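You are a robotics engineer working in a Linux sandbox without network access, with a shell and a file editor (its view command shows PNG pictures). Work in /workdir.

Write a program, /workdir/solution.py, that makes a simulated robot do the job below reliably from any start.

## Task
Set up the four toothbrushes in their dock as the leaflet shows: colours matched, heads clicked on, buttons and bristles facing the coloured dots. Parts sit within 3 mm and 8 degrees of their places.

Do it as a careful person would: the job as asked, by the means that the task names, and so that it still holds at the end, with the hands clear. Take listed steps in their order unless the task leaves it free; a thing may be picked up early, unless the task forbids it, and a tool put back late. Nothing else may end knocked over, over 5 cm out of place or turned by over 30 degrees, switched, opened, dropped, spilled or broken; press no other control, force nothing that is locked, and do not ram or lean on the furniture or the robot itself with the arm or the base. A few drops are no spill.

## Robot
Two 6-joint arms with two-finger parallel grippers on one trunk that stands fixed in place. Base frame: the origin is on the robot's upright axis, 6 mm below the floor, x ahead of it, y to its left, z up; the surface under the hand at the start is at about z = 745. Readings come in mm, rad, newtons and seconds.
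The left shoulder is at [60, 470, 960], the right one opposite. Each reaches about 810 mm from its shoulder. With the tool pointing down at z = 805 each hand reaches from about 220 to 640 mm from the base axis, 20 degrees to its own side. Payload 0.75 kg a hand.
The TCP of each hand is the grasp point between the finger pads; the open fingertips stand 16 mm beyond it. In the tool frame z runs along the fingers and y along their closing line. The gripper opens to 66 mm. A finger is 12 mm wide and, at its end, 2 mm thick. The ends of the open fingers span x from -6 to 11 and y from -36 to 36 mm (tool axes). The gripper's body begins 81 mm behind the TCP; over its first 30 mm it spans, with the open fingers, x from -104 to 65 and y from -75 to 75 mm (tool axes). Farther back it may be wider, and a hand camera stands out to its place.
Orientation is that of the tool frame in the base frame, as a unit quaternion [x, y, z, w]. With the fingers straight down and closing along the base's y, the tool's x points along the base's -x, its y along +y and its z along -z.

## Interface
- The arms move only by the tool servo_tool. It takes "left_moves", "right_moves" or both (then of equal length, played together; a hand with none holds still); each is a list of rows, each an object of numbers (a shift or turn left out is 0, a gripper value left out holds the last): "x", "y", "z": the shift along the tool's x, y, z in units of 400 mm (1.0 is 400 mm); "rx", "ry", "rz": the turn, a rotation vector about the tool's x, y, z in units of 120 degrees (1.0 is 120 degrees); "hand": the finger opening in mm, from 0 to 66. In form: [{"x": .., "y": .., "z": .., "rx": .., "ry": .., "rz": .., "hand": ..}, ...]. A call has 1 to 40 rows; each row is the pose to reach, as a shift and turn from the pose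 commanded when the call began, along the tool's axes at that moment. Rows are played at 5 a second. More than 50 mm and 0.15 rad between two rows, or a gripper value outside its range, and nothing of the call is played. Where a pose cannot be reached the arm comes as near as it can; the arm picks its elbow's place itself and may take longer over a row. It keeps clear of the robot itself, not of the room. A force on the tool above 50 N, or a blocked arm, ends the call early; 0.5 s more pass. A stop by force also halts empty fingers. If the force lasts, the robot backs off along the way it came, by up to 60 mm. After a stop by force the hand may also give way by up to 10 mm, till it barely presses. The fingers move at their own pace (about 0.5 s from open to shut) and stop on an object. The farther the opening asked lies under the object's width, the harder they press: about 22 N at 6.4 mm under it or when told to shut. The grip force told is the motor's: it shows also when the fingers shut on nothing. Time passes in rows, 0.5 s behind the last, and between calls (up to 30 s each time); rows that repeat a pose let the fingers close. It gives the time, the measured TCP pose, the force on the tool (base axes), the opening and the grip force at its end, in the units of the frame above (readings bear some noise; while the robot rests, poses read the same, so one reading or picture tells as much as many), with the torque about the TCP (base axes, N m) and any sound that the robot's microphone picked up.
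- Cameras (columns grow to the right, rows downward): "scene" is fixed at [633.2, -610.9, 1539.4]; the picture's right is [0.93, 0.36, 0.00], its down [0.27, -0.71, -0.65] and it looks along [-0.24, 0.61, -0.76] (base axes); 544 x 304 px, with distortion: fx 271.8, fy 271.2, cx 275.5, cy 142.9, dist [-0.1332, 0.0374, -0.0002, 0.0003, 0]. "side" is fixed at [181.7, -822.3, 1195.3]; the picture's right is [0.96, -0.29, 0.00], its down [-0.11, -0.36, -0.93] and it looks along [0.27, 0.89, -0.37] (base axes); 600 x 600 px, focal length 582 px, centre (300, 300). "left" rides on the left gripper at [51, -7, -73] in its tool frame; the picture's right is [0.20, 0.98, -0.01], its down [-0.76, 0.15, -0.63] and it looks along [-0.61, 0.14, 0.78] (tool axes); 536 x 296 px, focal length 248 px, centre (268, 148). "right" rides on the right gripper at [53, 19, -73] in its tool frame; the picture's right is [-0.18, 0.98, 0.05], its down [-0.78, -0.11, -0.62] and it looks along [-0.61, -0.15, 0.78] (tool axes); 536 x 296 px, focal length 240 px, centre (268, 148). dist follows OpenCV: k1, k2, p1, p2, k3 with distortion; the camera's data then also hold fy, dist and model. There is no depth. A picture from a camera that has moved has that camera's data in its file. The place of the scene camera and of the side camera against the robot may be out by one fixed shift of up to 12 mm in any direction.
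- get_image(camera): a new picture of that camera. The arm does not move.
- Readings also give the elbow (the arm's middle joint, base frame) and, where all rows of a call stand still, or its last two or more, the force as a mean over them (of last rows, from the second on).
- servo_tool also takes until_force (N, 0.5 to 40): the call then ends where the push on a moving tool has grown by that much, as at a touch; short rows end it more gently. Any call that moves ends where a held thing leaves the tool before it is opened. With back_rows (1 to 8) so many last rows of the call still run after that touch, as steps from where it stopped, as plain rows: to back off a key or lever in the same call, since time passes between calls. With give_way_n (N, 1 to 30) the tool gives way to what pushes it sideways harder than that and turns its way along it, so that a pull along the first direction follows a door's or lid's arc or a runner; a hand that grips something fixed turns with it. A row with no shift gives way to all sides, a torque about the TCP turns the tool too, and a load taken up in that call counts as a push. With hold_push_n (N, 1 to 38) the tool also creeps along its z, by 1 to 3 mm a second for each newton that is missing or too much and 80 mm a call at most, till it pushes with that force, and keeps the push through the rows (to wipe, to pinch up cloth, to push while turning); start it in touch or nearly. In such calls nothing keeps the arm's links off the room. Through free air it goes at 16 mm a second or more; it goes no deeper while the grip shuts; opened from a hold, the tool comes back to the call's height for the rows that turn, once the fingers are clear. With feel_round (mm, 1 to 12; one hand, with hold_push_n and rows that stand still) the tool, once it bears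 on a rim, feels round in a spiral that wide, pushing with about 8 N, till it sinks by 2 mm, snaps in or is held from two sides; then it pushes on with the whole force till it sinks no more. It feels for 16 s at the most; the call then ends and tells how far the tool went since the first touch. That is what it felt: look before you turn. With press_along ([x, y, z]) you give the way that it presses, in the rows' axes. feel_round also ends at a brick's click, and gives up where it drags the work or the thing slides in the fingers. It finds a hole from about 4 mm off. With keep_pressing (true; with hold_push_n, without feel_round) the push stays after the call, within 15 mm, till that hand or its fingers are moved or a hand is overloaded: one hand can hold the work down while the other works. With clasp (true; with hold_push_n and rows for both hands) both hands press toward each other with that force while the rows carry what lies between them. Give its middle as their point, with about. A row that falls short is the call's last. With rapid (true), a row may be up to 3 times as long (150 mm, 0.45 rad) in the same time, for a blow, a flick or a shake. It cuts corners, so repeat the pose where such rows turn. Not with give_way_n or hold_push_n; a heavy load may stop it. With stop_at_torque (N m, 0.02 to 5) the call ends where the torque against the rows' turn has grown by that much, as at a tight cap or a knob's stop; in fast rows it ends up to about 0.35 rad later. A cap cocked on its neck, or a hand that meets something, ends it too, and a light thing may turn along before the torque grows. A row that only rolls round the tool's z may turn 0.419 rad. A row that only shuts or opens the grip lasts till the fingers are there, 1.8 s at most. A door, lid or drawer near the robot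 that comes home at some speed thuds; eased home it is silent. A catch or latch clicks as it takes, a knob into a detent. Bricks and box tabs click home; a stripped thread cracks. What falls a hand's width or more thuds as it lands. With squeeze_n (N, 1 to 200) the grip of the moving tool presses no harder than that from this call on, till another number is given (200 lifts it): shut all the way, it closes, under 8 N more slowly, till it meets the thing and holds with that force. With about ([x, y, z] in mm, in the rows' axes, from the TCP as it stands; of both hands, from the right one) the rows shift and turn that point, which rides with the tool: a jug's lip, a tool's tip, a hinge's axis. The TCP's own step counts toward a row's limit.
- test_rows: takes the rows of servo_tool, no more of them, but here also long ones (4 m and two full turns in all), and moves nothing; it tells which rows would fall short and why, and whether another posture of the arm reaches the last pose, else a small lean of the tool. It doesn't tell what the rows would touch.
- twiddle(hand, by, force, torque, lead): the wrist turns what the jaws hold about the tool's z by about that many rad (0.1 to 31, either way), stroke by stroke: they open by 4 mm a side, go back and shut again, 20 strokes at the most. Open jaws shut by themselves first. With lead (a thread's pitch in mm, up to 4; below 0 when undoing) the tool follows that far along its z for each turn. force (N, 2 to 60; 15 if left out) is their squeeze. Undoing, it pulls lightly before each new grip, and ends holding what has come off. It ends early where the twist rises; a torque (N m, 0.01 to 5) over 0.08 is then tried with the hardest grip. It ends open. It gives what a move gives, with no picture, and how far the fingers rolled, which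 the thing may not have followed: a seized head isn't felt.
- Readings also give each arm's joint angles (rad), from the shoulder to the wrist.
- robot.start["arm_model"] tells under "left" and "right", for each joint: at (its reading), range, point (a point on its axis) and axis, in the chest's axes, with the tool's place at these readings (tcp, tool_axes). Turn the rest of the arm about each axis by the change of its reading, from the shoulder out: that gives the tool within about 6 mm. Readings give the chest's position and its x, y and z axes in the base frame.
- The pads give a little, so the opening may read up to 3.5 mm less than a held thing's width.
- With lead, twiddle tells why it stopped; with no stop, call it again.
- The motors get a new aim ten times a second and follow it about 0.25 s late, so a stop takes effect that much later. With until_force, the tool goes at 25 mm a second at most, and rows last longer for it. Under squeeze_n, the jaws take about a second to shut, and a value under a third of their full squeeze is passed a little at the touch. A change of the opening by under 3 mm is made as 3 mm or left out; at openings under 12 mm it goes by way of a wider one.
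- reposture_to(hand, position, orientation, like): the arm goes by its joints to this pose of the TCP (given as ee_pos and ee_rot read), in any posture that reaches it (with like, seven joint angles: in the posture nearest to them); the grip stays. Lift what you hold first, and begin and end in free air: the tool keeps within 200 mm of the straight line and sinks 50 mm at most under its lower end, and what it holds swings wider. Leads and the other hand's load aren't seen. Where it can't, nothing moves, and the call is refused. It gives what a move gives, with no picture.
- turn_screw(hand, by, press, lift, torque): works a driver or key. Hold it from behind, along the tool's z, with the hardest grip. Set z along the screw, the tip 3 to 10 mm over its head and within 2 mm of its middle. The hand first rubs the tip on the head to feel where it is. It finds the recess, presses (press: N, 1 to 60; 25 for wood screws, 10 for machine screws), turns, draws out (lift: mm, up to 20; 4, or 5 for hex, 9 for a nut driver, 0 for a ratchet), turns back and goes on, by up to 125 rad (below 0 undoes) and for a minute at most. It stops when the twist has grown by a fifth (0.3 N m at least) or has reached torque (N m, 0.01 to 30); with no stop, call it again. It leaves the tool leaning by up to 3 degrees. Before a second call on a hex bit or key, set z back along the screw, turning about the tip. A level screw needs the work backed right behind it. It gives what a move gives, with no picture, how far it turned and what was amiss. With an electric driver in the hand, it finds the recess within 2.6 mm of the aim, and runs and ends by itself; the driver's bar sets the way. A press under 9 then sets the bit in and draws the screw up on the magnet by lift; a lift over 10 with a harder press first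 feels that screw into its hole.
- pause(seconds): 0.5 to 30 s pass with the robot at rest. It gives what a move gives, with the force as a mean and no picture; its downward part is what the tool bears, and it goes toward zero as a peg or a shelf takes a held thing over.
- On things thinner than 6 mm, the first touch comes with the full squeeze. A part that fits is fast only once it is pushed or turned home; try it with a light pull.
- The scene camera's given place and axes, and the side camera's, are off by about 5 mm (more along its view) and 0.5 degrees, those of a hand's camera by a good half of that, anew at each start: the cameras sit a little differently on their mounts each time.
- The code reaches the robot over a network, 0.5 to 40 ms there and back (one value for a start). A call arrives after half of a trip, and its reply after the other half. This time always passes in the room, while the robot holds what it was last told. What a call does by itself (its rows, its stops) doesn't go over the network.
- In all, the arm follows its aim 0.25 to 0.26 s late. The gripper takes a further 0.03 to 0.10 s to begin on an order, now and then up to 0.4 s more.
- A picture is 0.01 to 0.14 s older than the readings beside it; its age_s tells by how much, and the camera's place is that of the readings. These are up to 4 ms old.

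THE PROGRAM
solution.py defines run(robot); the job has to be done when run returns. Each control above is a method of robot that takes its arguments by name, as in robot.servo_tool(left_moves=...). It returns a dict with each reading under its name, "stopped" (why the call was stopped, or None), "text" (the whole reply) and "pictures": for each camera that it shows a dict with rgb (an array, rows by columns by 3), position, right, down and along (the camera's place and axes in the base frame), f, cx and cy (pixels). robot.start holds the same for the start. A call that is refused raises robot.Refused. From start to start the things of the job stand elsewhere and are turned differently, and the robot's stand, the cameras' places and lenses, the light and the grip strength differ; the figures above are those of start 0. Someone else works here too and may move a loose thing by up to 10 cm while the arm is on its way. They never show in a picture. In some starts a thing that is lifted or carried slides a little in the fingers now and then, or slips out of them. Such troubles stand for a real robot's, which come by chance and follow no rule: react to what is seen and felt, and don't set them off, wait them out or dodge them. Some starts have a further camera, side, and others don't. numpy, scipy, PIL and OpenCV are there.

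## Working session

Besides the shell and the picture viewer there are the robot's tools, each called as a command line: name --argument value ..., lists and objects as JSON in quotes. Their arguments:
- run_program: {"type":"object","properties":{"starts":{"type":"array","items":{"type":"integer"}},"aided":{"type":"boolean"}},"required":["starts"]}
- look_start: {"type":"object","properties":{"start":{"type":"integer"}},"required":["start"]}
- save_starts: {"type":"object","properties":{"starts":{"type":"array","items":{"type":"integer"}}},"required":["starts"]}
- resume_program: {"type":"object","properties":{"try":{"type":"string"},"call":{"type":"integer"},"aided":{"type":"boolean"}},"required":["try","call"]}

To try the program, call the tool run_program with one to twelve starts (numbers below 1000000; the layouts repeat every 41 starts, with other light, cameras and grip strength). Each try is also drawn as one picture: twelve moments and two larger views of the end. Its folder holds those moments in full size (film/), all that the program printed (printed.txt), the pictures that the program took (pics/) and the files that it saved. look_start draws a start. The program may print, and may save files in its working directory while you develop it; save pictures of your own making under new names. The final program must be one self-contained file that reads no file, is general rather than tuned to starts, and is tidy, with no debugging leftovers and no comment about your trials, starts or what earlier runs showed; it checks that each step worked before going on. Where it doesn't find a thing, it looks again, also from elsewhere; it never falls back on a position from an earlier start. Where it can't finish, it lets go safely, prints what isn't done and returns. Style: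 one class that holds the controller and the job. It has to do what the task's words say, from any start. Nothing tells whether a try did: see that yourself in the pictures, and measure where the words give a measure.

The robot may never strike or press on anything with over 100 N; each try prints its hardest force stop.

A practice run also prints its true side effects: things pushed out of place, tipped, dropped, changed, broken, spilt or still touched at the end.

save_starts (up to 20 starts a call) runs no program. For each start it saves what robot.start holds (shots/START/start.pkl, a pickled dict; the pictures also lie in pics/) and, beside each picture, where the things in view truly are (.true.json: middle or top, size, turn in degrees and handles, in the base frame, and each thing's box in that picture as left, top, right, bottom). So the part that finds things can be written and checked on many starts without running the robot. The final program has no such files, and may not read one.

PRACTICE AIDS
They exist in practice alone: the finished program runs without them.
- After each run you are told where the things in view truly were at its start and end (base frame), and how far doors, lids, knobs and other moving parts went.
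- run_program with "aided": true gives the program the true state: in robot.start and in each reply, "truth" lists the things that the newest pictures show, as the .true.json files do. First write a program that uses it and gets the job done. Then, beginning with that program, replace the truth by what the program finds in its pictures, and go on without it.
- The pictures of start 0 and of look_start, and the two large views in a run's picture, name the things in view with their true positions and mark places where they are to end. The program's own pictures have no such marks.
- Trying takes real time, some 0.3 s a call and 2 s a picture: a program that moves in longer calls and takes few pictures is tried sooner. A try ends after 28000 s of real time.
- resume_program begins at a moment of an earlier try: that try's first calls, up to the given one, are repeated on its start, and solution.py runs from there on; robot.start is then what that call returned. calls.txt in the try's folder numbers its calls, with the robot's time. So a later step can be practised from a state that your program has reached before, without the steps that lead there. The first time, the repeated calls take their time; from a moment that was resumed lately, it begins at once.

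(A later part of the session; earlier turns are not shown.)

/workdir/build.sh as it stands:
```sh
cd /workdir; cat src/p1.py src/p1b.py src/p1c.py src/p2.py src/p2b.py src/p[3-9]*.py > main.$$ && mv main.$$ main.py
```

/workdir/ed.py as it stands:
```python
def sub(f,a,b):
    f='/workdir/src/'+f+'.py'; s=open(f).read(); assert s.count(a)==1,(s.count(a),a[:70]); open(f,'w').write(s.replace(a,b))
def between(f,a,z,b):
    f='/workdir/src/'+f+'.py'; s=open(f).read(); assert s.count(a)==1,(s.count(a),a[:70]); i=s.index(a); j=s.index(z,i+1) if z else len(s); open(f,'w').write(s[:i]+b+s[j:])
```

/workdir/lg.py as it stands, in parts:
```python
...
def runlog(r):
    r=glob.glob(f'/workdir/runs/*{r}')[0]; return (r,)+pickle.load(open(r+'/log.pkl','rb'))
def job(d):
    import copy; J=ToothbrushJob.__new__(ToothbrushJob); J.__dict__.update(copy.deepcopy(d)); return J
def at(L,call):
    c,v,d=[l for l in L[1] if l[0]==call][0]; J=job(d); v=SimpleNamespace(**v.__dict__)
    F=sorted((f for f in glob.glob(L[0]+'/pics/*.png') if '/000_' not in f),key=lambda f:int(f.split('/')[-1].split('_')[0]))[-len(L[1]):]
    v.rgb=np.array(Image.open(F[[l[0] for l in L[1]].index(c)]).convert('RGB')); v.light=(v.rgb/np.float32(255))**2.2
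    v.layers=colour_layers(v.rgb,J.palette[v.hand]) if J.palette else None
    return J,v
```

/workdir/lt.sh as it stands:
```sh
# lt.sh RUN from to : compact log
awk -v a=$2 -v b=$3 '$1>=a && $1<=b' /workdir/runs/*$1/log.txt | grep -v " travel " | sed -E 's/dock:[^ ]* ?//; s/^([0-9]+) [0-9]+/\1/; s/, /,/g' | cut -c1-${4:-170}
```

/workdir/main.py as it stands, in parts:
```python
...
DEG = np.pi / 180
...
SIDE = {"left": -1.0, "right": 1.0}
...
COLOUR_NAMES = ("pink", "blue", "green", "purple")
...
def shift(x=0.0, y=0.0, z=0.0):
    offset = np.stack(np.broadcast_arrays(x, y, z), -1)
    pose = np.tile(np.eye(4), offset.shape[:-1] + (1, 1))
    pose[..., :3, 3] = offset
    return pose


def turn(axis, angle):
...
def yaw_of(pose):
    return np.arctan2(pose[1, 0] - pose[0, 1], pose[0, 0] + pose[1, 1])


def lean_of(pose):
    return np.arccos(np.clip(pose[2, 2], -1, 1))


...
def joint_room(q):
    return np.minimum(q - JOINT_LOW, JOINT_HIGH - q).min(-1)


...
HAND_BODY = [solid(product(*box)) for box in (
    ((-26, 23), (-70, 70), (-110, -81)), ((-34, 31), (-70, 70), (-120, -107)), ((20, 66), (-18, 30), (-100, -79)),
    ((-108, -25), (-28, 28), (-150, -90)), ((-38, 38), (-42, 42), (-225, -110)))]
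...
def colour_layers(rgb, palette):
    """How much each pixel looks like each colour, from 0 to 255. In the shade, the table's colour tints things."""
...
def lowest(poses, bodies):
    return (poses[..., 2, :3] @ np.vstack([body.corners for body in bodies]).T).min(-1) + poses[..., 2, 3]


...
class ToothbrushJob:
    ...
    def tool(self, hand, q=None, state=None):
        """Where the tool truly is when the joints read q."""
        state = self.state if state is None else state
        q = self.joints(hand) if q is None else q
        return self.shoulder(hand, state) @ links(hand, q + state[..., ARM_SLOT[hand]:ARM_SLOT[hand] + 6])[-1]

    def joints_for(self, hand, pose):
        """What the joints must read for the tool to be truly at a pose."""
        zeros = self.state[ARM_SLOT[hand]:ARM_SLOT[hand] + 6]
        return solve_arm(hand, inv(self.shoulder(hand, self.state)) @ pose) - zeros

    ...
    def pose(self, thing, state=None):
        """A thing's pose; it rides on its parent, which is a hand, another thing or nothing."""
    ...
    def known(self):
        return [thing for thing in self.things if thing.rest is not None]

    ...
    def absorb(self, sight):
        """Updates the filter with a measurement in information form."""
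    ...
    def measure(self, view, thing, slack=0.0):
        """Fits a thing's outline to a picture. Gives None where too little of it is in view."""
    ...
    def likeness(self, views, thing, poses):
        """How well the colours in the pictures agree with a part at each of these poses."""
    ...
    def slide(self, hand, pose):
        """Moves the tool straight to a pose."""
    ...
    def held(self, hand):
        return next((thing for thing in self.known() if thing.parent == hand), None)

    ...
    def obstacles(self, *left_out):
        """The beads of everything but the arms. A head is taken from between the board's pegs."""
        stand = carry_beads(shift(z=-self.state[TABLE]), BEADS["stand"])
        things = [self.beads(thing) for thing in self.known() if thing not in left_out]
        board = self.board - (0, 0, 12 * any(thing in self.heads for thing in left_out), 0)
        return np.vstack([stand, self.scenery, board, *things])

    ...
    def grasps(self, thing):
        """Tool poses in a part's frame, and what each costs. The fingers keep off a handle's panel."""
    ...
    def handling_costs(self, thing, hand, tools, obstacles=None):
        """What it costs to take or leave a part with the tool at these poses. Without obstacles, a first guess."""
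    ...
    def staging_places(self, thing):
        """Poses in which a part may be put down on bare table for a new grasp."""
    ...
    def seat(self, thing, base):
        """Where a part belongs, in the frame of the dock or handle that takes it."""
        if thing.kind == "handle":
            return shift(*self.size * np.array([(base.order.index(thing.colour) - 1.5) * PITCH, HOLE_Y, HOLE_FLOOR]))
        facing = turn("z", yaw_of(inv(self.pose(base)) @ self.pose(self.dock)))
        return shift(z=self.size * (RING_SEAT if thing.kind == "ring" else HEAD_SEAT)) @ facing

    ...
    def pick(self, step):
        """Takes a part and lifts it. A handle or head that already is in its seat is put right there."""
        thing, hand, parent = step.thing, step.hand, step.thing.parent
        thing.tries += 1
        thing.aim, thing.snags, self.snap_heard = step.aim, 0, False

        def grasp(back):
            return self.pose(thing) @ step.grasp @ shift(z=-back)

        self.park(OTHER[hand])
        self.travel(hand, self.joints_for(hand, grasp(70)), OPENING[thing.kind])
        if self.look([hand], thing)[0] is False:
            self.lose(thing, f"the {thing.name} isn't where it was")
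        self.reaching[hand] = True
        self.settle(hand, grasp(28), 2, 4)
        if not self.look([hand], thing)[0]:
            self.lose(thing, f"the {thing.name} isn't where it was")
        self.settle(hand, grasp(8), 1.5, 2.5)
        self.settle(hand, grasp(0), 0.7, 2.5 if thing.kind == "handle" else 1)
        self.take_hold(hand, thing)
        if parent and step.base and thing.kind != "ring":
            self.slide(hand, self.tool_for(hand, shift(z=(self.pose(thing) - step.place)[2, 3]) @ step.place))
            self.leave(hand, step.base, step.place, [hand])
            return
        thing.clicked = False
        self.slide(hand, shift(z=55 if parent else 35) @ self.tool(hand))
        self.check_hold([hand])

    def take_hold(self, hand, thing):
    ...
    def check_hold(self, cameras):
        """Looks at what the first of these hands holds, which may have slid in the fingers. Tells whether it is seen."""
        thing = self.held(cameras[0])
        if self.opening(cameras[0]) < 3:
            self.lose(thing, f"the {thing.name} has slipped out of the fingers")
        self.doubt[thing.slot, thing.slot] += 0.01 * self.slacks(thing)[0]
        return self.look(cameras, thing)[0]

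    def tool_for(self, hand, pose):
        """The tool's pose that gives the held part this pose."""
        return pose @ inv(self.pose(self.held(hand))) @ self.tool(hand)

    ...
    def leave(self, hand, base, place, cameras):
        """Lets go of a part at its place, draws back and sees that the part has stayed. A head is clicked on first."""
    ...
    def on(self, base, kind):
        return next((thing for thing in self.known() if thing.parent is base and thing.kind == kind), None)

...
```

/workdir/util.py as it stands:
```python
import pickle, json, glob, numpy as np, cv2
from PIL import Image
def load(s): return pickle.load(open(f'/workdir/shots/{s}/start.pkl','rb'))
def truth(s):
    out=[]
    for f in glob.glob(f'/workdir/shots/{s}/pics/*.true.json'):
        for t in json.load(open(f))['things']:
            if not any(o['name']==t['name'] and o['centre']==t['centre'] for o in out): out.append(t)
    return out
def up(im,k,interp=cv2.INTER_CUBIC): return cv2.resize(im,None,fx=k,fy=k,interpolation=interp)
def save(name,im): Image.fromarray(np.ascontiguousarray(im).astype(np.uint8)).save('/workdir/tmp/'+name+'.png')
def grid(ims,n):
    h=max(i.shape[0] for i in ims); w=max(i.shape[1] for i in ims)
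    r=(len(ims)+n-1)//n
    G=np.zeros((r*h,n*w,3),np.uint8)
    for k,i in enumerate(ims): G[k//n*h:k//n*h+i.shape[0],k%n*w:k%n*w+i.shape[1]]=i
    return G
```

run_program --starts '[6,8,10]' --aided true

```text
start 6: the program ran to its end; ended at 2112 s after 850 calls; force stops 0; side effects: none; picture: runs/021_start6/film.png
truly, at the start (base frame, mm): toothbrush dock middle [447.0, 56.0, 756.0], turned 168.0 degrees; pink toothbrush handle middle [301.0, 336.0, 818.0], turned -50.0 degrees; pink marker ring middle [496.0, -310.0, 745.0], turned 165.0 degrees; blue toothbrush handle middle [537.0, 286.0, 818.0], turned -68.0 degrees; blue marker ring middle [321.0, -137.0, 745.0], turned -64.0 degrees; green toothbrush handle middle [321.0, 202.0, 818.0], turned -87.0 degrees; green marker ring middle [255.0, -43.0, 745.0], turned -156.0 degrees; purple toothbrush handle middle [556.0, 356.0, 818.0], turned -129.0 degrees; purple marker ring middle [308.0, -343.0, 745.0], turned -22.0 degrees; brush head middle [397.0, -75.0, 787.0], turned -58.0 degrees; brush head middle [415.0, -107.0, 787.0], turned -67.0 degrees; brush head middle [421.0, -177.0, 787.0], turned -63.0 degrees; brush head middle [440.0, -228.0, 787.0], turned -76.0 degrees; brush head holder middle [431.0, -142.0, 753.0], turned -75.0 degrees; leaflet middle [741.0, -122.0, 869.0], turned -96.0 degrees
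truly, at the end (base frame, mm): toothbrush dock middle [447.0, 56.0, 756.0], turned 168.0 degrees; pink toothbrush handle middle [214.0, 464.0, 754.0], turned 159.0 degrees; pink marker ring middle [496.0, -310.0, 745.0], turned 165.0 degrees; blue toothbrush handle middle [478.0, 41.0, 829.0], turned 168.0 degrees; blue marker ring middle [478.0, 41.0, 881.0], turned -141.0 degrees; green toothbrush handle middle [238.0, 192.0, 753.0], turned -119.0 degrees; green marker ring middle [255.0, -43.0, 745.0], turned -156.0 degrees; purple toothbrush handle middle [349.0, 69.0, 829.0], turned 168.0 degrees; purple marker ring middle [350.0, 70.0, 881.0], turned -64.0 degrees; brush head middle [398.0, -74.0, 787.0], turned -56.0 degrees; brush head middle [416.0, -106.0, 787.0], turned -66.0 degrees; brush head middle [350.0, 71.0, 923.0], turned 167.0 degrees; brush head middle [478.0, 43.0, 923.0], turned 168.0 degrees
Setback: let fall.
Setback: let fall.
Setback: the hands can't get the pink handle to its seat.
Setback: the hands can't get the pink handle to its seat.
Setback: the hands can't get the pink handle to its seat.
Setback: the hands can't get the green handle to its seat.
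Setback: the hands can't get the green handle to its seat.
Setback: the hands can't get the green handle to its seat.
Setback: let fall.
Setback: the fingers didn't get hold of the purple ring.
Setback: the purple ring isn't where it was.
Setback: the right arm was stopped (stopped in row 27 (right hand): the held thing left the tool; the commanded pose is now the measured one).
Setback: let fall.
Setback: the head can't be seen in the fingers.
Setback: the head can't be seen in the fingers.
Setback: the head can't be seen in the fingers.
Setback: something is in the way of the right hand.
Setback: something is in the way of the right hand.
Not done: the handle of the pink toothbrush, the ring of the pink toothbrush, the head of the pink toothbrush, the handle of the green toothbrush, the ring of the green toothbrush, the head of the green toothbrush.
calls 850 pics 298 cpu 152

start 8: the program ran to its end; ended at 2372 s after 1032 calls; force stops 0; side effects: none; picture: runs/021_start8/film.png
truly, at the start (base frame, mm): toothbrush dock middle [563.0, 85.0, 748.0], turned -31.0 degrees; pink toothbrush handle middle [584.0, 319.0, 806.0], turned -42.0 degrees; pink marker ring middle [395.0, -55.0, 738.0], turned -116.0 degrees; blue toothbrush handle middle [377.0, 457.0, 806.0], turned -150.0 degrees; blue marker ring middle [455.0, -312.0, 738.0], turned -160.0 degrees; green toothbrush handle middle [481.0, 458.0, 806.0], turned -91.0 degrees; green marker ring middle [435.0, -224.0, 738.0], turned -96.0 degrees; purple toothbrush handle middle [466.0, 326.0, 806.0], turned -125.0 degrees; purple marker ring middle [402.0, 122.0, 738.0], turned -112.0 degrees; brush head middle [571.0, -126.0, 776.0], turned -117.0 degrees; brush head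 middle [566.0, -183.0, 776.0], turned -86.0 degrees; brush head middle [571.0, -272.0, 776.0], turned -117.0 degrees; brush head middle [550.0, -291.0, 776.0], turned -74.0 degrees; brush head holder middle [569.0, -224.0, 745.0], turned -89.0 degrees
truly, at the end (base frame, mm): toothbrush dock middle [562.0, 85.0, 748.0], turned -31.0 degrees; pink toothbrush handle middle [486.0, 139.0, 816.0], turned -30.0 degrees; pink marker ring middle [486.0, 140.0, 865.0], turned 161.0 degrees; blue toothbrush handle middle [541.0, 107.0, 816.0], turned -30.0 degrees; blue marker ring middle [541.0, 107.0, 865.0], turned -27.0 degrees; green toothbrush handle middle [593.0, 76.0, 816.0], turned -31.0 degrees; green marker ring middle [593.0, 76.0, 865.0], turned 158.0 degrees; purple toothbrush handle middle [646.0, 44.0, 816.0], turned -29.0 degrees; purple marker ring middle [646.0, 45.0, 865.0], turned -156.0 degrees; brush head middle [539.0, 106.0, 904.0], turned -30.0 degrees; brush head middle [645.0, 43.0, 904.0], turned -35.0 degrees; brush head middle [549.0, -197.0, 748.0], turned -59.0 degrees; brush head middle [592.0, 74.0, 904.0], turned -33.0 degrees
Setback: let fall.
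Setback: let fall.
Setback: let fall.
Setback: let fall.
Setback: let fall.
Setback: the head can't be seen in the fingers.
Setback: the head can't be seen in the fingers.
Setback: the head can't be seen in the fingers.
Setback: something is in the way of the right hand.
Setback: something is in the way of the right hand.
Setback: something is in the way of the right hand.
Setback: let fall.
Setback: the hands can't get the head to its seat.
Setback: the hands can't get the head to its seat.
Setback: the hands can't get the head to its seat.
Not done: the head of the pink toothbrush.
calls 1032 pics 307 cpu 135

start 10: the program ran to its end; ended at 3270 s after 1311 calls; force stops 0; side effects: none; picture: runs/021_start10/film.png
truly, at the start (base frame, mm): toothbrush dock middle [371.0, 70.0, 756.0], turned -128.0 degrees; pink toothbrush handle middle [430.0, 363.0, 814.0], turned -60.0 degrees; pink marker ring middle [300.0, -410.0, 746.0], turned 72.0 degrees; blue toothbrush handle middle [568.0, 238.0, 814.0], turned -130.0 degrees; blue marker ring middle [325.0, -207.0, 746.0], turned -25.0 degrees; green toothbrush handle middle [341.0, 293.0, 814.0], turned -32.0 degrees; green marker ring middle [365.0, -96.0, 746.0], turned -42.0 degrees; purple toothbrush handle middle [570.0, 427.0, 814.0], turned -103.0 degrees; purple marker ring middle [436.0, -136.0, 746.0], turned 95.0 degrees; brush head middle [412.0, -167.0, 784.0], turned -126.0 degrees; brush head middle [384.0, -225.0, 784.0], turned -98.0 degrees; brush head middle [410.0, -271.0, 784.0], turned -90.0 degrees; brush head middle [384.0, -319.0, 784.0], turned -84.0 degrees; brush head holder middle [401.0, -253.0, 753.0], turned -88.0 degrees; leaflet middle [682.0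, -195.0, 879.0], turned -93.0 degrees
truly, at the end (base frame, mm): toothbrush dock middle [371.0, 70.0, 756.0], turned -128.0 degrees; pink toothbrush handle middle [434.0, 139.0, 824.0], turned -128.0 degrees; pink marker ring middle [433.0, 138.0, 873.0], turned -19.0 degrees; blue toothbrush handle middle [397.0, 90.0, 824.0], turned -129.0 degrees; blue marker ring middle [396.0, 90.0, 873.0], turned 96.0 degrees; green toothbrush handle middle [358.0, 41.0, 824.0], turned -128.0 degrees; green marker ring middle [358.0, 41.0, 873.0], turned -59.0 degrees; purple toothbrush handle middle [321.0, -7.0, 824.0], turned -127.0 degrees; purple marker ring middle [320.0, -7.0, 873.0], turned -139.0 degrees; brush head middle [463.0, -178.0, 750.0], turned -153.0 degrees; brush head middle [455.0, -16.0, 750.0], turned -7.0 degrees; brush head middle [319.0, -6.0, 912.0], turned -125.0 degrees; brush head middle [464.0, -209.0, 750.0], turned 156.0 degrees; brush head holder middle [401.0, -253.0, 753.0], turned -88.0 degrees
Setback: let fall.
Setback: something is in the way of the left hand.
Setback: the purple handle can't be seen in the fingers.
Setback: the purple handle can't be seen in the fingers.
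Setback: the purple handle didn't stay where it was put.
Setback: let fall.
Setback: let fall.
Setback: let fall.
Setback: the fingers didn't get hold of the pink ring.
Setback: the fingers didn't get hold of the pink ring.
Setback: the fingers didn't get hold of the pink ring.
Setback: let fall.
Setback: the head can't be seen in the fingers.
Setback: the head can't be seen in the fingers.
Setback: the head can't be seen in the fingers.
Setback: something is in the way of the right hand.
Setback: something is in the way of the right hand.
Setback: something is in the way of the right hand.
Setback: let fall.
Setback: the head isn't where it was.
Not done: the head of the pink toothbrush, the head of the blue toothbrush, the head of the green toothbrush.
calls 1311 pics 419 cpu 341
```

```bash
cd /workdir && python - <<'E'
from ed import *
sub('p5','''            self.slide(hand, self.tool_for(hand, shift(z=(self.pose(thing) - step.place)[2, 3]) @ step.place))
            self.leave(hand, step.base, step.place, [hand])
            return
        thing.clicked = False
        self.slide(hand, shift(z=55 if parent else 35) @ self.tool(hand))
        self.check_hold([hand])
''','''            self.straighten(hand, step.base, step.place)
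            return
        thing.clicked = False
        self.slide(hand, shift(z=55 if parent else 35) @ self.tool(hand))
        self.check_hold([hand])

    def straighten(self, hand, base, place):
        """Turns the held part in its seat. A handle and its clicked-on head turn as one, so they go only half way."""
        thing = self.held(hand)
        half = turn("z", yaw_of(inv(self.pose(thing)) @ place) / 2)
        if thing.clicked or self.on(thing, "head"):
            place = place @ inv(half)
        if thing.clicked:
            base.rest = base.rest @ half
        self.slide(hand, self.tool_for(hand, shift(z=(self.pose(thing) - place)[2, 3]) @ place))
        self.leave(hand, base, place, [hand])
''')
E
grep -E " (DROP|SETBACK|locate|plan|put|gripped|reply) " runs/021_start6/log.txt | awk '$1>50' | sed -E 's/^([0-9]+) [0-9]+/\1/; s/, /,/g' | cut -c1-130; cat lg.py f3.py
```

```text
56 gripped pink handle 25.31 33.20
58 DROP pink handle [299.4,337.0,35.1]
59 SETBACK let fall
105 locate pink handle 0.18@229,508,12t89 0.17@228,508,12t88
105 plan blue handle 1.00 [('L',10,0.0)]
115 gripped blue handle 24.91 33.20
117 put blue handle 1.00 [('L',10,0.0)]
140 plan green handle 1.03 [('L',20,0.0)]
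153 gripped green handle 24.87 32.70
155 put green handle 1.00 [('L',20,0.0)]
157 DROP green handle [326.9,156.8,66.6]
158 SETBACK let fall
202 locate green handle 0.32@303,158,13t91 0.31@303,158,13t91
202 plan purple handle 1.00 [('L',10,0.0)]
213 gripped purple handle 24.56 33.30
215 put purple handle 1.01 [('L',10,0.0)]
236 SETBACK the hands can't get the pink handle to its seat
280 SETBACK the hands can't get the pink handle to its seat
320 SETBACK the hands can't get the pink handle to its seat
320 SETBACK the hands can't get the green handle to its seat
358 SETBACK the hands can't get the green handle to its seat
398 SETBACK the hands can't get the green handle to its seat
398 plan blue ring 1.10 [('R',30,0.1)]
409 gripped blue ring 16.85 32.80
411 DROP blue ring [321.6,-130.7,36.3]
412 SETBACK let fall
456 locate blue ring 0.14@322,-128,0t0
456 plan blue ring 1.19 [('R',38,0.1)]
466 gripped blue ring 16.85 33.50
468 put blue ring 1.01 [('R',37,0.0)]
488 plan purple ring 1.03 [('R',20,0.0)]
499 gripped purple ring 0.00 25.90
500 SETBACK the fingers didn't get hold of the purple ring
545 locate purple ring 0.15@310,-342,0t0
545 plan purple ring 1.03 [('R',20,0.0)]
550 SETBACK the purple ring isn't where it was
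591 locate purple ring 0.11@365,-407,0t0
591 locate purple ring 0.07@363,-410,9t95
591 locate purple ring 0.13@364,-407,6t0
591 plan purple ring 1.03 [('R',20,0.0)]
601 gripped purple ring 16.85 33.30
603 put purple ring 1.01 [('R',19,0.0)]
605 reply heard: thud stopped in row 27 (right hand): the held thing left the tool; the commanded pose is now the measured one
606 SETBACK the right arm was stopped (stopped in row 27 (right hand): the held thing left the tool; the commanded pose is now the
651 locate purple ring 0.04@439,-33,0t0
651 locate purple ring 0.20@436,-33,9t88
651 plan purple ring 5.08 [('R',75,0.5)]
660 gripped purple ring 16.85 32.70
662 put purple ring 1.02 [('R',77,0.0)]
682 plan head 1.21 [('R',30,0.1)]
694 gripped head 13.34 33.00
696 DROP head [446.2,-223.5,43.9]
697 SETBACK let fall
699 put head 1.01 [('R',30,0.0)]
705 SETBACK the head can't be seen in the fingers
707 put head 1.01 [('R',30,0.0)]
712 SETBACK the head can't be seen in the fingers
715 put head 1.01 [('R',30,0.0)]
719 SETBACK the head can't be seen in the fingers
721 put head 1.01 [('R',30,0.0)]
731 SETBACK something is in the way of the right hand
732 put head 1.01 [('R',30,0.0)]
740 SETBACK something is in the way of the right hand
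742 put head 1.01 [('R',30,0.0)]
756 plan head 1.20 [('R',38,0.1)]
766 gripped head 12.94 33.20
768 put head 1.02 [('R',38,0.0)]
792 reply heard: snap
799 plan head 1.41 [('R',20,0.1)]
809 gripped head 13.34 32.90
811 put head 1.00 [('R',19,0.0)]
835 reply heard: snap
from off import *
def runlog(r):
    r=glob.glob(f'/workdir/runs/*{r}')[0]; return (r,)+pickle.load(open(r+'/log.pkl','rb'))
def job(d):
    import copy; J=ToothbrushJob.__new__(ToothbrushJob); J.__dict__.update(copy.deepcopy(d)); return J
def at(L,call):
    c,v,d=[l for l in L[1] if l[0]==call][0]; J=job(d); v=SimpleNamespace(**v.__dict__)
    F=sorted((f for f in glob.glob(L[0]+'/pics/*.png') if '/000_' not in f),key=lambda f:int(f.split('/')[-1].split('_')[0]))[-len(L[1]):]
    v.rgb=np.array(Image.open(F[[l[0] for l in L[1]].index(c)]).convert('RGB')); v.light=(v.rgb/np.float32(255))**2.2
    v.layers=colour_layers(v.rgb,J.palette[v.hand]) if J.palette else None
    return J,v
from lg import *
L=runlog(sys.argv[1]); ims=[]
for c in map(int,sys.argv[3:]):
    J,v=at(L,c); t=[t for t in J.things if t.name==sys.argv[2]][0] if not sys.argv[2].isdigit() else J.things[int(sys.argv[2])]
    s=J.measure(v,t); im=np.zeros((296,296,3),np.uint8)
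    if s:
        e=inv(s.relative)[:3,3]-(0,0,85); print(c,s.good,s.gone,s.front_seen,round(s.fit,2),round(s.contrast,2),len(s.rows),s.change*[1,1,1,57,57,57],'frontal',round(-e[1]/norm(e),2),round(norm(e))); o=overlay(v,s,size=294); im[:o.shape[0],:o.shape[1]]=o
    ims.append(np.hstack([v.rgb[::-1,::-1],im]))
save('a',grid(ims,1))
```

```bash
cd /workdir && sh lt.sh 021_start6 486 501 200; cat > g1.py <<'E'
from lg import *
L=runlog(sys.argv[1]); c=int(sys.argv[2]); J=job(L[3][max(k for k in L[3] if k<=c)])
for t in J.known():
    if lean_of(J.pose(t))>.3:
        P=J.pose(t); print(t.name,P[:3,3],'axis',P[:3,2],'front',-P[:3,1])
        G,pr=J.grasps(t); T=P@G; lean=np.round(180-np.arccos(G[:,2,2])/DEG)*np.sign((G[:,2,0]))
        for h in SIDE:
            ok=abs(T[:,2,1])<.4
            room=joint_room(J.joints_for(h,T))
            c0=J.handling_costs(t,h,T); c1=J.handling_costs(t,h,T,J.obstacles(t))
            print(h,'level',ok.sum(),'room',(ok&(room>0)).sum(),'body',(ok&(room>0)&(lowest(T,HAND_BODY)>-4)).sum(),'c0',(ok&np.isfinite(c0)).sum(),'c1',(ok&np.isfinite(c1)).sum(),{int(l):round(float(c1[ok&(lean==l)].min()),1) for l in np.unique(lean[ok&np.isfinite(c1)])})
            pl=np.array(J.staging_places(t)); cs=J.handling_costs(t,h,pl[:,None]@G).min(0)
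            print('  staging',{int(l):round(float(cs[lean==l].min()),1) for l in np.unique(lean)})
E
python g1.py 021_start6 280; python g1.py 021_start8 1030; python g1.py 021_start10 1311
```

```text
488 looked rl blue ring 0.91/0.73/35; blue ring 0.87/0.80/30 | blue ring:[-0.4,3.7,0.8]t0/0
488 plan purple ring 1.03 [('R',20,0.0)]
493 slack purple ring 0.50 0.76 [-0.4,0.2,-5.1,0.1,0.1,-0.0]
493 looked r purple ring 0.79/0.72/75 | purple ring:[3.4,7.3,6.8]t0/0
495 looked r purple ring 0.78/0.64/74 | purple ring:[3.3,7.1,6.1]t0/0
499 gripped purple ring 0.00 25.90
500 SETBACK the fingers didn't get hold of the purple ring
pink handle [227.42 509.34   9.55] axis [-0.34 -0.94  0.05] front [ 0.93 -0.35 -0.11]
left level 140 room 72 body 31 c0 26 c1 0 {}
  staging {-75: 0.1, -66: 0.1, -57: 0.1, -52: 0.1, -45: 0.1, -38: 0.1, -30: 0.1, -20: 0.1, -10: 0.1, 0: 0.1, 10: 0.1, 20: 0.1, 45: 0.1, 57: 0.1}
right level 140 room 0 body 0 c0 0 c1 0 {}
  staging {-75: 0.1, -66: 0.1, -57: 0.1, -52: 0.1, -45: 0.1, -38: 0.1, -30: 0.1, -20: 0.1, -10: 0.1, 0: 0.1, 10: 0.1, 20: 0.1, 45: 0.1, 57: 0.1}
green handle [303.37 157.56  12.71] axis [-0.87  0.49 -0.01] front [ 0.22  0.37 -0.9 ]
left level 112 room 42 body 14 c0 10 c1 0 {}
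  staging {-75: 0.1, -66: 0.1, -57: 0.1, -52: 0.1, -45: 0.1, -38: 0.1, -30: 0.1, -20: 0.1, -10: 0.1, 0: 0.1, 10: 0.1, 20: 0.1, 45: 0.1, 57: 0.1}
right level 112 room 0 body 0 c0 0 c1 0 {}
  staging {-75: 0.1, -66: 0.1, -57: 0.1, -52: 0.1, -45: 0.1, -38: 0.1, -30: 0.1, -20: 0.1, -10: 0.1, 0: 0.1, 10: 0.1, 20: 0.1, 45: 0.1, 57: 0.1}
head [ 519.84 -209.74   13.11] axis [0.89 0.46 0.01] front [ 0.43 -0.84  0.34]
left level 73 room 0 body 0 c0 0 c1 0 {}
  staging {-75: inf, -66: 2.5, -57: 0.1, -52: 0.1, -45: 0.1, -38: 0.1, -30: 0.1, -20: 0.1, -10: 0.1, 0: 0.1, 10: 0.1, 20: 0.1, 45: 0.1, 57: inf}
right level 73 room 0 body 0 c0 0 c1 0 {}
  staging {-75: inf, -66: 2.5, -57: 0.1, -52: 0.1, -45: 0.1, -38: 0.1, -30: 0.1, -20: 0.1, -10: 0.1, 0: 0.1, 10: 0.1, 20: 0.1, 45: 0.1, 57: inf}
head [ 442.04 -145.42    7.94] axis [ 0.35 -0.93  0.13] front [ 0.78  0.22 -0.58]
left level 61 room 0 body 0 c0 0 c1 0 {}
  staging {-75: inf, -66: 2.5, -57: 0.1, -52: 0.1, -45: 0.1, -38: 0.1, -30: 0.1, -20: 0.1, -10: 0.1, 0: 0.1, 10: 0.1, 20: 0.1, 45: 0.1, 57: inf}
right level 61 room 33 body 32 c0 28 c1 28 {-75: 0.0, -66: 0.0, -57: 0.0, -52: 0.0, -45: 0.2, -38: 1.7, 45: 0.2, 57: 0.0}
  staging {-75: inf, -66: 2.5, -57: 0.1, -52: 0.1, -45: 0.1, -38: 0.1, -30: 0.1, -20: 0.1, -10: 0.1, 0: 0.1, 10: 0.1, 20: 0.1, 45: 0.1, 57: inf}
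head [443.31 -49.92  15.48] axis [ 0.13  0.99 -0.05] front [ 0.69 -0.13 -0.72]
left level 63 room 30 body 21 c0 21 c1 4 {-75: 6.4, -66: 1.5, -52: 10.0, 57: 9.7}
  staging {-75: inf, -66: 2.5, -57: 0.1, -52: 0.1, -45: 0.1, -38: 0.1, -30: 0.1, -20: 0.1, -10: 0.1, 0: 0.1, 10: 0.1, 20: 0.1, 45: 0.1, 57: inf}
right level 63 room 0 body 0 c0 0 c1 0 {}
  staging {-75: inf, -66: 2.5, -57: 0.1, -52: 0.1, -45: 0.1, -38: 0.1, -30: 0.1, -20: 0.1, -10: 0.1, 0: 0.1, 10: 0.1, 20: 0.1, 45: 0.1, 57: inf}
```

```bash
cd /workdir && grep "locate purple ring" runs/021_start6/log.txt | head -3; grep -E " (DROP|SETBACK|locate|plan|gripped|reply) " runs/021_start10/log.txt | awk '$1>50' | sed -E 's/^([0-9]+) [0-9]+/\1/; s/, /,/g' | cut -c1-110
```

```text
44 106 locate purple ring 0.11@310,-340,0t0
44 106 locate purple ring 0.06@306,-340,6t94
44 106 locate purple ring 0.13@310,-338,7t0
57 gripped purple handle 24.55 32.40
59 DROP purple handle [563.1,428.3,32.9]
60 SETBACK let fall
74 SETBACK something is in the way of the left hand
91 SETBACK the purple handle can't be seen in the fingers
99 SETBACK the purple handle can't be seen in the fingers
119 SETBACK the purple handle didn't stay where it was put
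162 locate purple handle 0.27@407,54,14t91 0.23@464,-43,13t89
162 plan purple handle 3.90 [('R',52,0.2),('R',10,0.0)]
174 gripped purple handle 24.53 33.30
193 plan purple handle 1.00 [('R',10,0.0)]
202 gripped purple handle 24.51 32.70
226 plan green handle 1.11 [('L',20,0.1)]
239 gripped green handle 24.50 32.70
264 plan blue handle 1.11 [('L',20,0.1)]
275 gripped blue handle 24.50 32.70
279 DROP blue handle [511.9,179.6,66.4]
280 SETBACK let fall
324 locate blue handle 0.24@592,197,15t92 0.14@626,306,8t87
324 plan pink handle 1.00 [('L',10,0.0)]
334 gripped pink handle 24.72 32.80
364 plan blue handle 4.26 [('L',66,1.2)]
381 gripped blue handle 24.71 33.00
408 plan purple ring 1.19 [('R',0,0.0)]
424 gripped purple ring 17.23 32.70
426 DROP purple ring [431.8,-134.9,34.7]
427 SETBACK let fall
472 locate purple ring 0.13@424,-142,0t0 0.12@296,-409,0t0 0.03@833,694,0t0 0.03@836,517,0t0 0.04@833,576,0t0
472 plan green ring 1.00 [('R',10,0.0)]
483 gripped green ring 17.01 33.00
506 plan blue ring 1.10 [('R',30,0.1)]
519 gripped blue ring 17.01 33.20
522 DROP blue ring [315.1,-145.3,84.2]
523 reply heard: thud
523 SETBACK let fall
566 locate blue ring 0.18@290,-146,0t0
566 plan blue ring 1.10 [('R',30,0.1)]
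576 gripped blue ring 16.69 33.40
611 plan pink ring 1.60 [('R',45,0.4)]
625 gripped pink ring 0.00 25.70
626 SETBACK the fingers didn't get hold of the pink ring
667 locate pink ring 0.10@292,-404,0t0
667 locate pink ring 0.04@289,-404,8t94 0.06@380,-168,9t94
667 locate pink ring 0.14@292,-404,6t0
667 plan pink ring 1.59 [('R',45,0.4)]
682 gripped pink ring 0.00 25.50
683 SETBACK the fingers didn't get hold of the pink ring
727 locate pink ring 0.11@266,-373,0t0 0.04@833,510,0t0
727 locate pink ring 0.08@261,-368,6t89 0.04@372,-168,7t88 0.05@419,-323,9t89 0.06@418,-245,8t86
727 locate pink ring 0.14@265,-369,7t0 0.03@412,-326,8t0
727 plan pink ring 1.65 [('R',45,0.4)]
739 gripped pink ring 0.00 25.60
740 SETBACK the fingers didn't get hold of the pink ring
784 locate pink ring 0.12@263,-368,0t0 0.02@379,-167,0t0
784 plan pink ring 1.66 [('R',45,0.4)]
801 gripped pink ring 17.02 33.30
836 plan purple ring 3.66 [('R',0,0.0)]
851 gripped purple ring 17.02 32.90
877 plan head 1.03 [('R',10,0.0)]
892 gripped head 13.06 33.10
894 DROP head [380.7,-226.1,42.4]
895 SETBACK let fall
903 SETBACK the head can't be seen in the fingers
911 SETBACK the head can't be seen in the fingers
919 SETBACK the head can't be seen in the fingers
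932 SETBACK something is in the way of the right hand
941 SETBACK something is in the way of the right hand
950 SETBACK something is in the way of the right hand
998 locate head 0.03@616,-174,9t0
998 locate head 0.19@414,-169,15t94 0.15@444,-51,14t91
998 locate head 0.14@442,-49,15t94
998 plan head 1.04 [('R',20,0.0)]
1011 gripped head 13.38 33.00
1040 reply heard: snap
1047 plan head 1.53 [('R',30,0.1)]
1062 gripped head 13.06 32.50
1065 DROP head [425.1,-191.5,76.6]
1066 SETBACK let fall
1108 locate head 0.11@440,-145,11t86
1108 locate head 0.04@384,146,8t0
1108 locate head 0.02@569,-246,34t84
1108 locate head 0.02@353,42,134t0
1150 locate head 0.03@622,-187,8t0
1150 locate head 0.03@755,-156,11t88
1150 locate head 0.02@336,20,0t0
1150 locate head 0.03@598,-174,27t0
1188 locate head 0.03@428,139,135t0 0.03@429,139,139t0 0.02@429,140,151t0 0.03@351,39,136t0
1228 locate head 0.03@616,-175,9t0
1266 locate head 0.08@191,284,12t88
1266 locate head 0.02@392,90,135t0
1266 plan head 4.03 [('R',45,0.1),('R',20,0.1)]
1270 SETBACK the head isn't where it was
1310 locate head 0.13@442,-145,9t85
1310 locate head 0.03@612,-215,7t0
```

```bash
cd /workdir && cat c5.py; for r in runs/01[5-9]* runs/02*; do echo -n "$r: " | cut -c6-; awk '$1<52 && /locate .* ring/' $r/log.txt | sed -E 's/^[0-9]+ [0-9]+ locate (..)[a-z]* ring/\1/; s/@[-0-9]+,[-0-9]+,-?0t0//g; s/@[-0-9]+,[-0-9]+,/@/g' | tr '\n' '|'; echo; done 2>/dev/null | paste - - | cut -c1-200
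```

```text
from off import *
for s in STARTS[int(sys.argv[1])::2]:
    J,V=oldlog(f'016_start{s}'); J.survey=lambda:V; t0=time.time(); N=[]; J.note=lambda *a:N.append(a)
    J.find_everything(); t1=time.time()-t0
    T=true_poses(J,truth(s)); o=''
    for t in J.known()[1:]:
        P=J.pose(t); Q=min((Q for u,Q in T if u.name==t.name),key=lambda Q:norm(Q[:3,3]-P[:3,3])); o+=f" {norm(Q[:3,3]-P[:3,3]):.0f}"+(f"/{yaw_of(inv(Q)@P)/DEG:.0f}" if t.kind!='ring' else '')+(f'({J.turn_doubt(t):.1f})' if t.kind=='handle' else '')
    tr={};fa={}
    for _,n,M in [x for x in N if x[0]=='locate']:
        for m,p in M:
            d=min(norm(Q[:3,3]-p[:3,3]) for u,Q in T if u.name==n); (tr if d<4 and lean_of(p)<.1 else fa).setdefault(n.split()[-1],[]).append(round(float(m),2))
    print(s,len(J.known()),round(t1),o,[(min(tr[k]),max(fa.get(k,[0]))) for k in tr],round(J.weigh(V,J.dock)[0],2),round(min(J.weigh(V,t)[0] for t in J.known()),2))
    del J.note,J.survey
    for v in V: v.light=v.layers=None
    pickle.dump((J,V),open(f'tmp/cal{s}.pkl','wb'))
015_start30: 	
016_start1: 	
016_start12: 	
016_start17: 	
016_start2: 	
016_start21: 	
016_start26: 	
016_start3: 	
016_start30: 	
016_start38: 	
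016_start5: 	
016_start7: 	
016_start9: 	
017_start30: 	pi [(np.float64(0.111), [397.0, -141.0, 0.0]), (np.float64(0.055), [823.0, 510.0, 0.0]), (np.float64(0.016), [790.0, 668.0, 0.0]), (np.float64(0.022), [812.0, 567.0, 0.0]), (np.float64(0
018_start0: 	
018_start1: 	pi 0.16@0 0.05@0|bl 0.13@0|gr 0.13@0|pu 0.13@0|
018_start2: 	pi 0.11@0 0.05@0 0.03@0|bl 0.18@0|gr 0.10@0|pu 0.17@0|
018_start3: 	pi 0.12@0 0.03@0 0.03@0|bl 0.21@0|gr 0.17@0|pu 0.18@0|
018_start4: 	pi 0.10@0|bl 0.15@0|gr 0.12@0|pu 0.14@0 0.04@0|
018_start5: 	pi 0.10@0 0.05@0|bl 0.20@0|gr 0.13@0 0.03@0|pu 0.15@0 0.06@0 0.10@0 0.08@0 0.05@0|
019_start0: 	pi 0.15 0.02|bl 0.15|gr 0.15|pu 0.17|
019_start1: 	pi 0.14 0.05|bl 0.17|gr 0.15|pu 0.15 0.02|
019_start2: 	pi 0.12 0.03 0.04|bl 0.16|gr 0.14|pu 0.16|
019_start3: 	pi 0.14 0.03 0.03|bl 0.21|gr 0.18|pu 0.15|
019_start4: 	pi 0.17 0.06 0.03|bl 0.20|gr 0.15|pu 0.16|
019_start5: 	pi 0.16 0.04|bl 0.20|gr 0.02 0.16|pu 0.17 0.07 0.09 0.08 0.07|
020_start1: 	pi 0.14 0.02 0.02|bl 0.17|gr 0.15|pu 0.14|
020_start3: 	pi 0.15 0.03|bl 0.20|gr 0.15|pu 0.17|
020_start31: 	pi 0.16|bl 0.18|gr 0.14|pu 0.17|
021_start10: 	pi 0.10|pi 0.07@7t86|pi 0.15@6t0|bl 0.17|gr 0.13 0.03|pu 0.16 0.13 0.03|
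021_start6: 	pi 0.16 0.04 0.03|bl 0.18|gr 0.14 0.02|pu 0.11|pu 0.06@6t94|pu 0.13@7t0|
021_start8: 	pi 0.14|bl 0.19|gr 0.15|pu 0.18|
```

```bash
cd /workdir && cat off.py | head -60; cat > g2.py <<'E'
from lg import *
for r in sys.argv[1:]:
    L=runlog(r); c0=min(L[3]); J=job(L[3][c0]); V=[at(L,c)[1] for c,_,_ in L[1] if c<=c0]
    for v in V: v.layers=colour_layers(v.rgb,J.palette[v.hand])
    def row(J,V,t): return [J.likeness(V,SimpleNamespace(kind=t.kind,colour=c),J.pose(t)[None])[0] for c in (0,3)]
    o=r+' far '+' '.join('%.2f/%.2f'%tuple(row(J,V,J.rings[k])) for k in (0,3))+' near'
    for k in (0,3):
        cs=[int(l.split()[0]) for l in open(L[0]+'/log.txt') if ' looked ' in l and COLOUR_NAMES[k]+' ring:' in l][:1]
        for c in cs:
            K,v=at(L,c); s=K.measure(v,K.rings[k]); 
            if s and s.good: K.absorb(s); o+=' %.2f/%.2f'%tuple(row(K,[v],K.rings[k]))
            else: o+=' -'
    print(o,flush=True)
E
(python g2.py 019_start0 019_start1 019_start2 019_start3 019_start4 019_start5 &  python g2.py 020_start31 021_start6 021_start8 021_start10; wait)
```

```text
import os; os.environ['OPENBLAS_NUM_THREADS']='1'; os.system('sh /workdir/build.sh')
from util import *; from main import *; import time, sys
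np.set_printoptions(suppress=True,linewidth=200,precision=2)
STARTS=(1,2,3,5,7,9,12,17,21,26,30,38)
def oldlog(run):
    L=pickle.load(open(f'/workdir/runs/{run}/log.pkl','rb')); R=SimpleNamespace(start=L[0][2]); J=ToothbrushJob(R); V=[]
    for l in L:
        if l[0]=='servo': J.reading=l[2]
        if l[0]=='pic' and l[1] in SIDE: R.get_image=lambda camera:l[2]; V.append(J.snap(l[1]))
    J.robot=None
    return J,V
def overlay(v,s,k=3,pad=14,size=None):
    lo=np.maximum(s.pixels.min(0)-pad,0).astype(int); hi=(s.pixels.max(0)+pad).astype(int)
    if size: k=size/max(hi-lo)
    im=up(v.rgb[lo[1]:hi[1],lo[0]:hi[0]],k).copy()
    for p,g,f in zip(s.pixels,s.gaps,s.found): cv2.circle(im,tuple(int(a) for a in (p-lo+.5)*k),1,(0,255,0) if f and abs(g)<.6 else (255,0,0),-1)
    return im[::-1,::-1]
def cal(s):
    J,V=pickle.load(open(f'/workdir/tmp/cal{s}.pkl','rb'))
    for v in V: v.light=(v.rgb/np.float32(255))**2.2; v.layers=colour_layers(v.rgb,J.palette[v.hand])
    return J,V
def true_poses(J,T):
    d=[t for t in T if 'dock' in t['name']][0]; W=J.pose(J.dock)@inv(shift(*d['centre'][:2])@turn('z',d['yaw']*DEG)); out=[]; k=0
    for t in T:
        P=W@shift(*t['centre'][:2])@turn('z',t['yaw']*DEG); n=t['name'].split()
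        if n[-1] in('handle','ring'): out.append((getattr(J,n[-1]+'s')[COLOUR_NAMES.index(n[0])],P))
        if n[-1]=='head': out.append((J.heads[k],P@shift(0,2.5*J.size,8*J.size))); k+=1
    return out
019_start0 far 0.77/0.11 0.30/0.67 near 0.79/0.11 0.13/0.85
020_start31 far 0.62/0.28 0.24/0.69 near 0.76/0.20 0.07/0.90
019_start1 far 0.66/0.26 0.18/0.75 near 0.69/0.30 0.06/0.85
021_start6 far 0.87/0.05 0.08/0.75 near 0.08/0.86
019_start2 far 0.87/0.02 0.23/0.67 near 0.96/0.01 0.05/0.91
021_start8 far 0.80/0.09 0.22/0.70 near 0.86/0.13 0.03/0.96
019_start3 far 0.80/0.11 0.14/0.82 near 0.84/0.11 0.08/0.91
021_start10 far 0.58/0.35 0.23/0.63 near - 0.08/0.90
019_start4 far 0.84/0.14 0.16/0.82 near 0.81/0.18 0.10/0.88
019_start5 far 0.81/0.11 0.23/0.73 near 0.65/0.16 0.02/0.97
```

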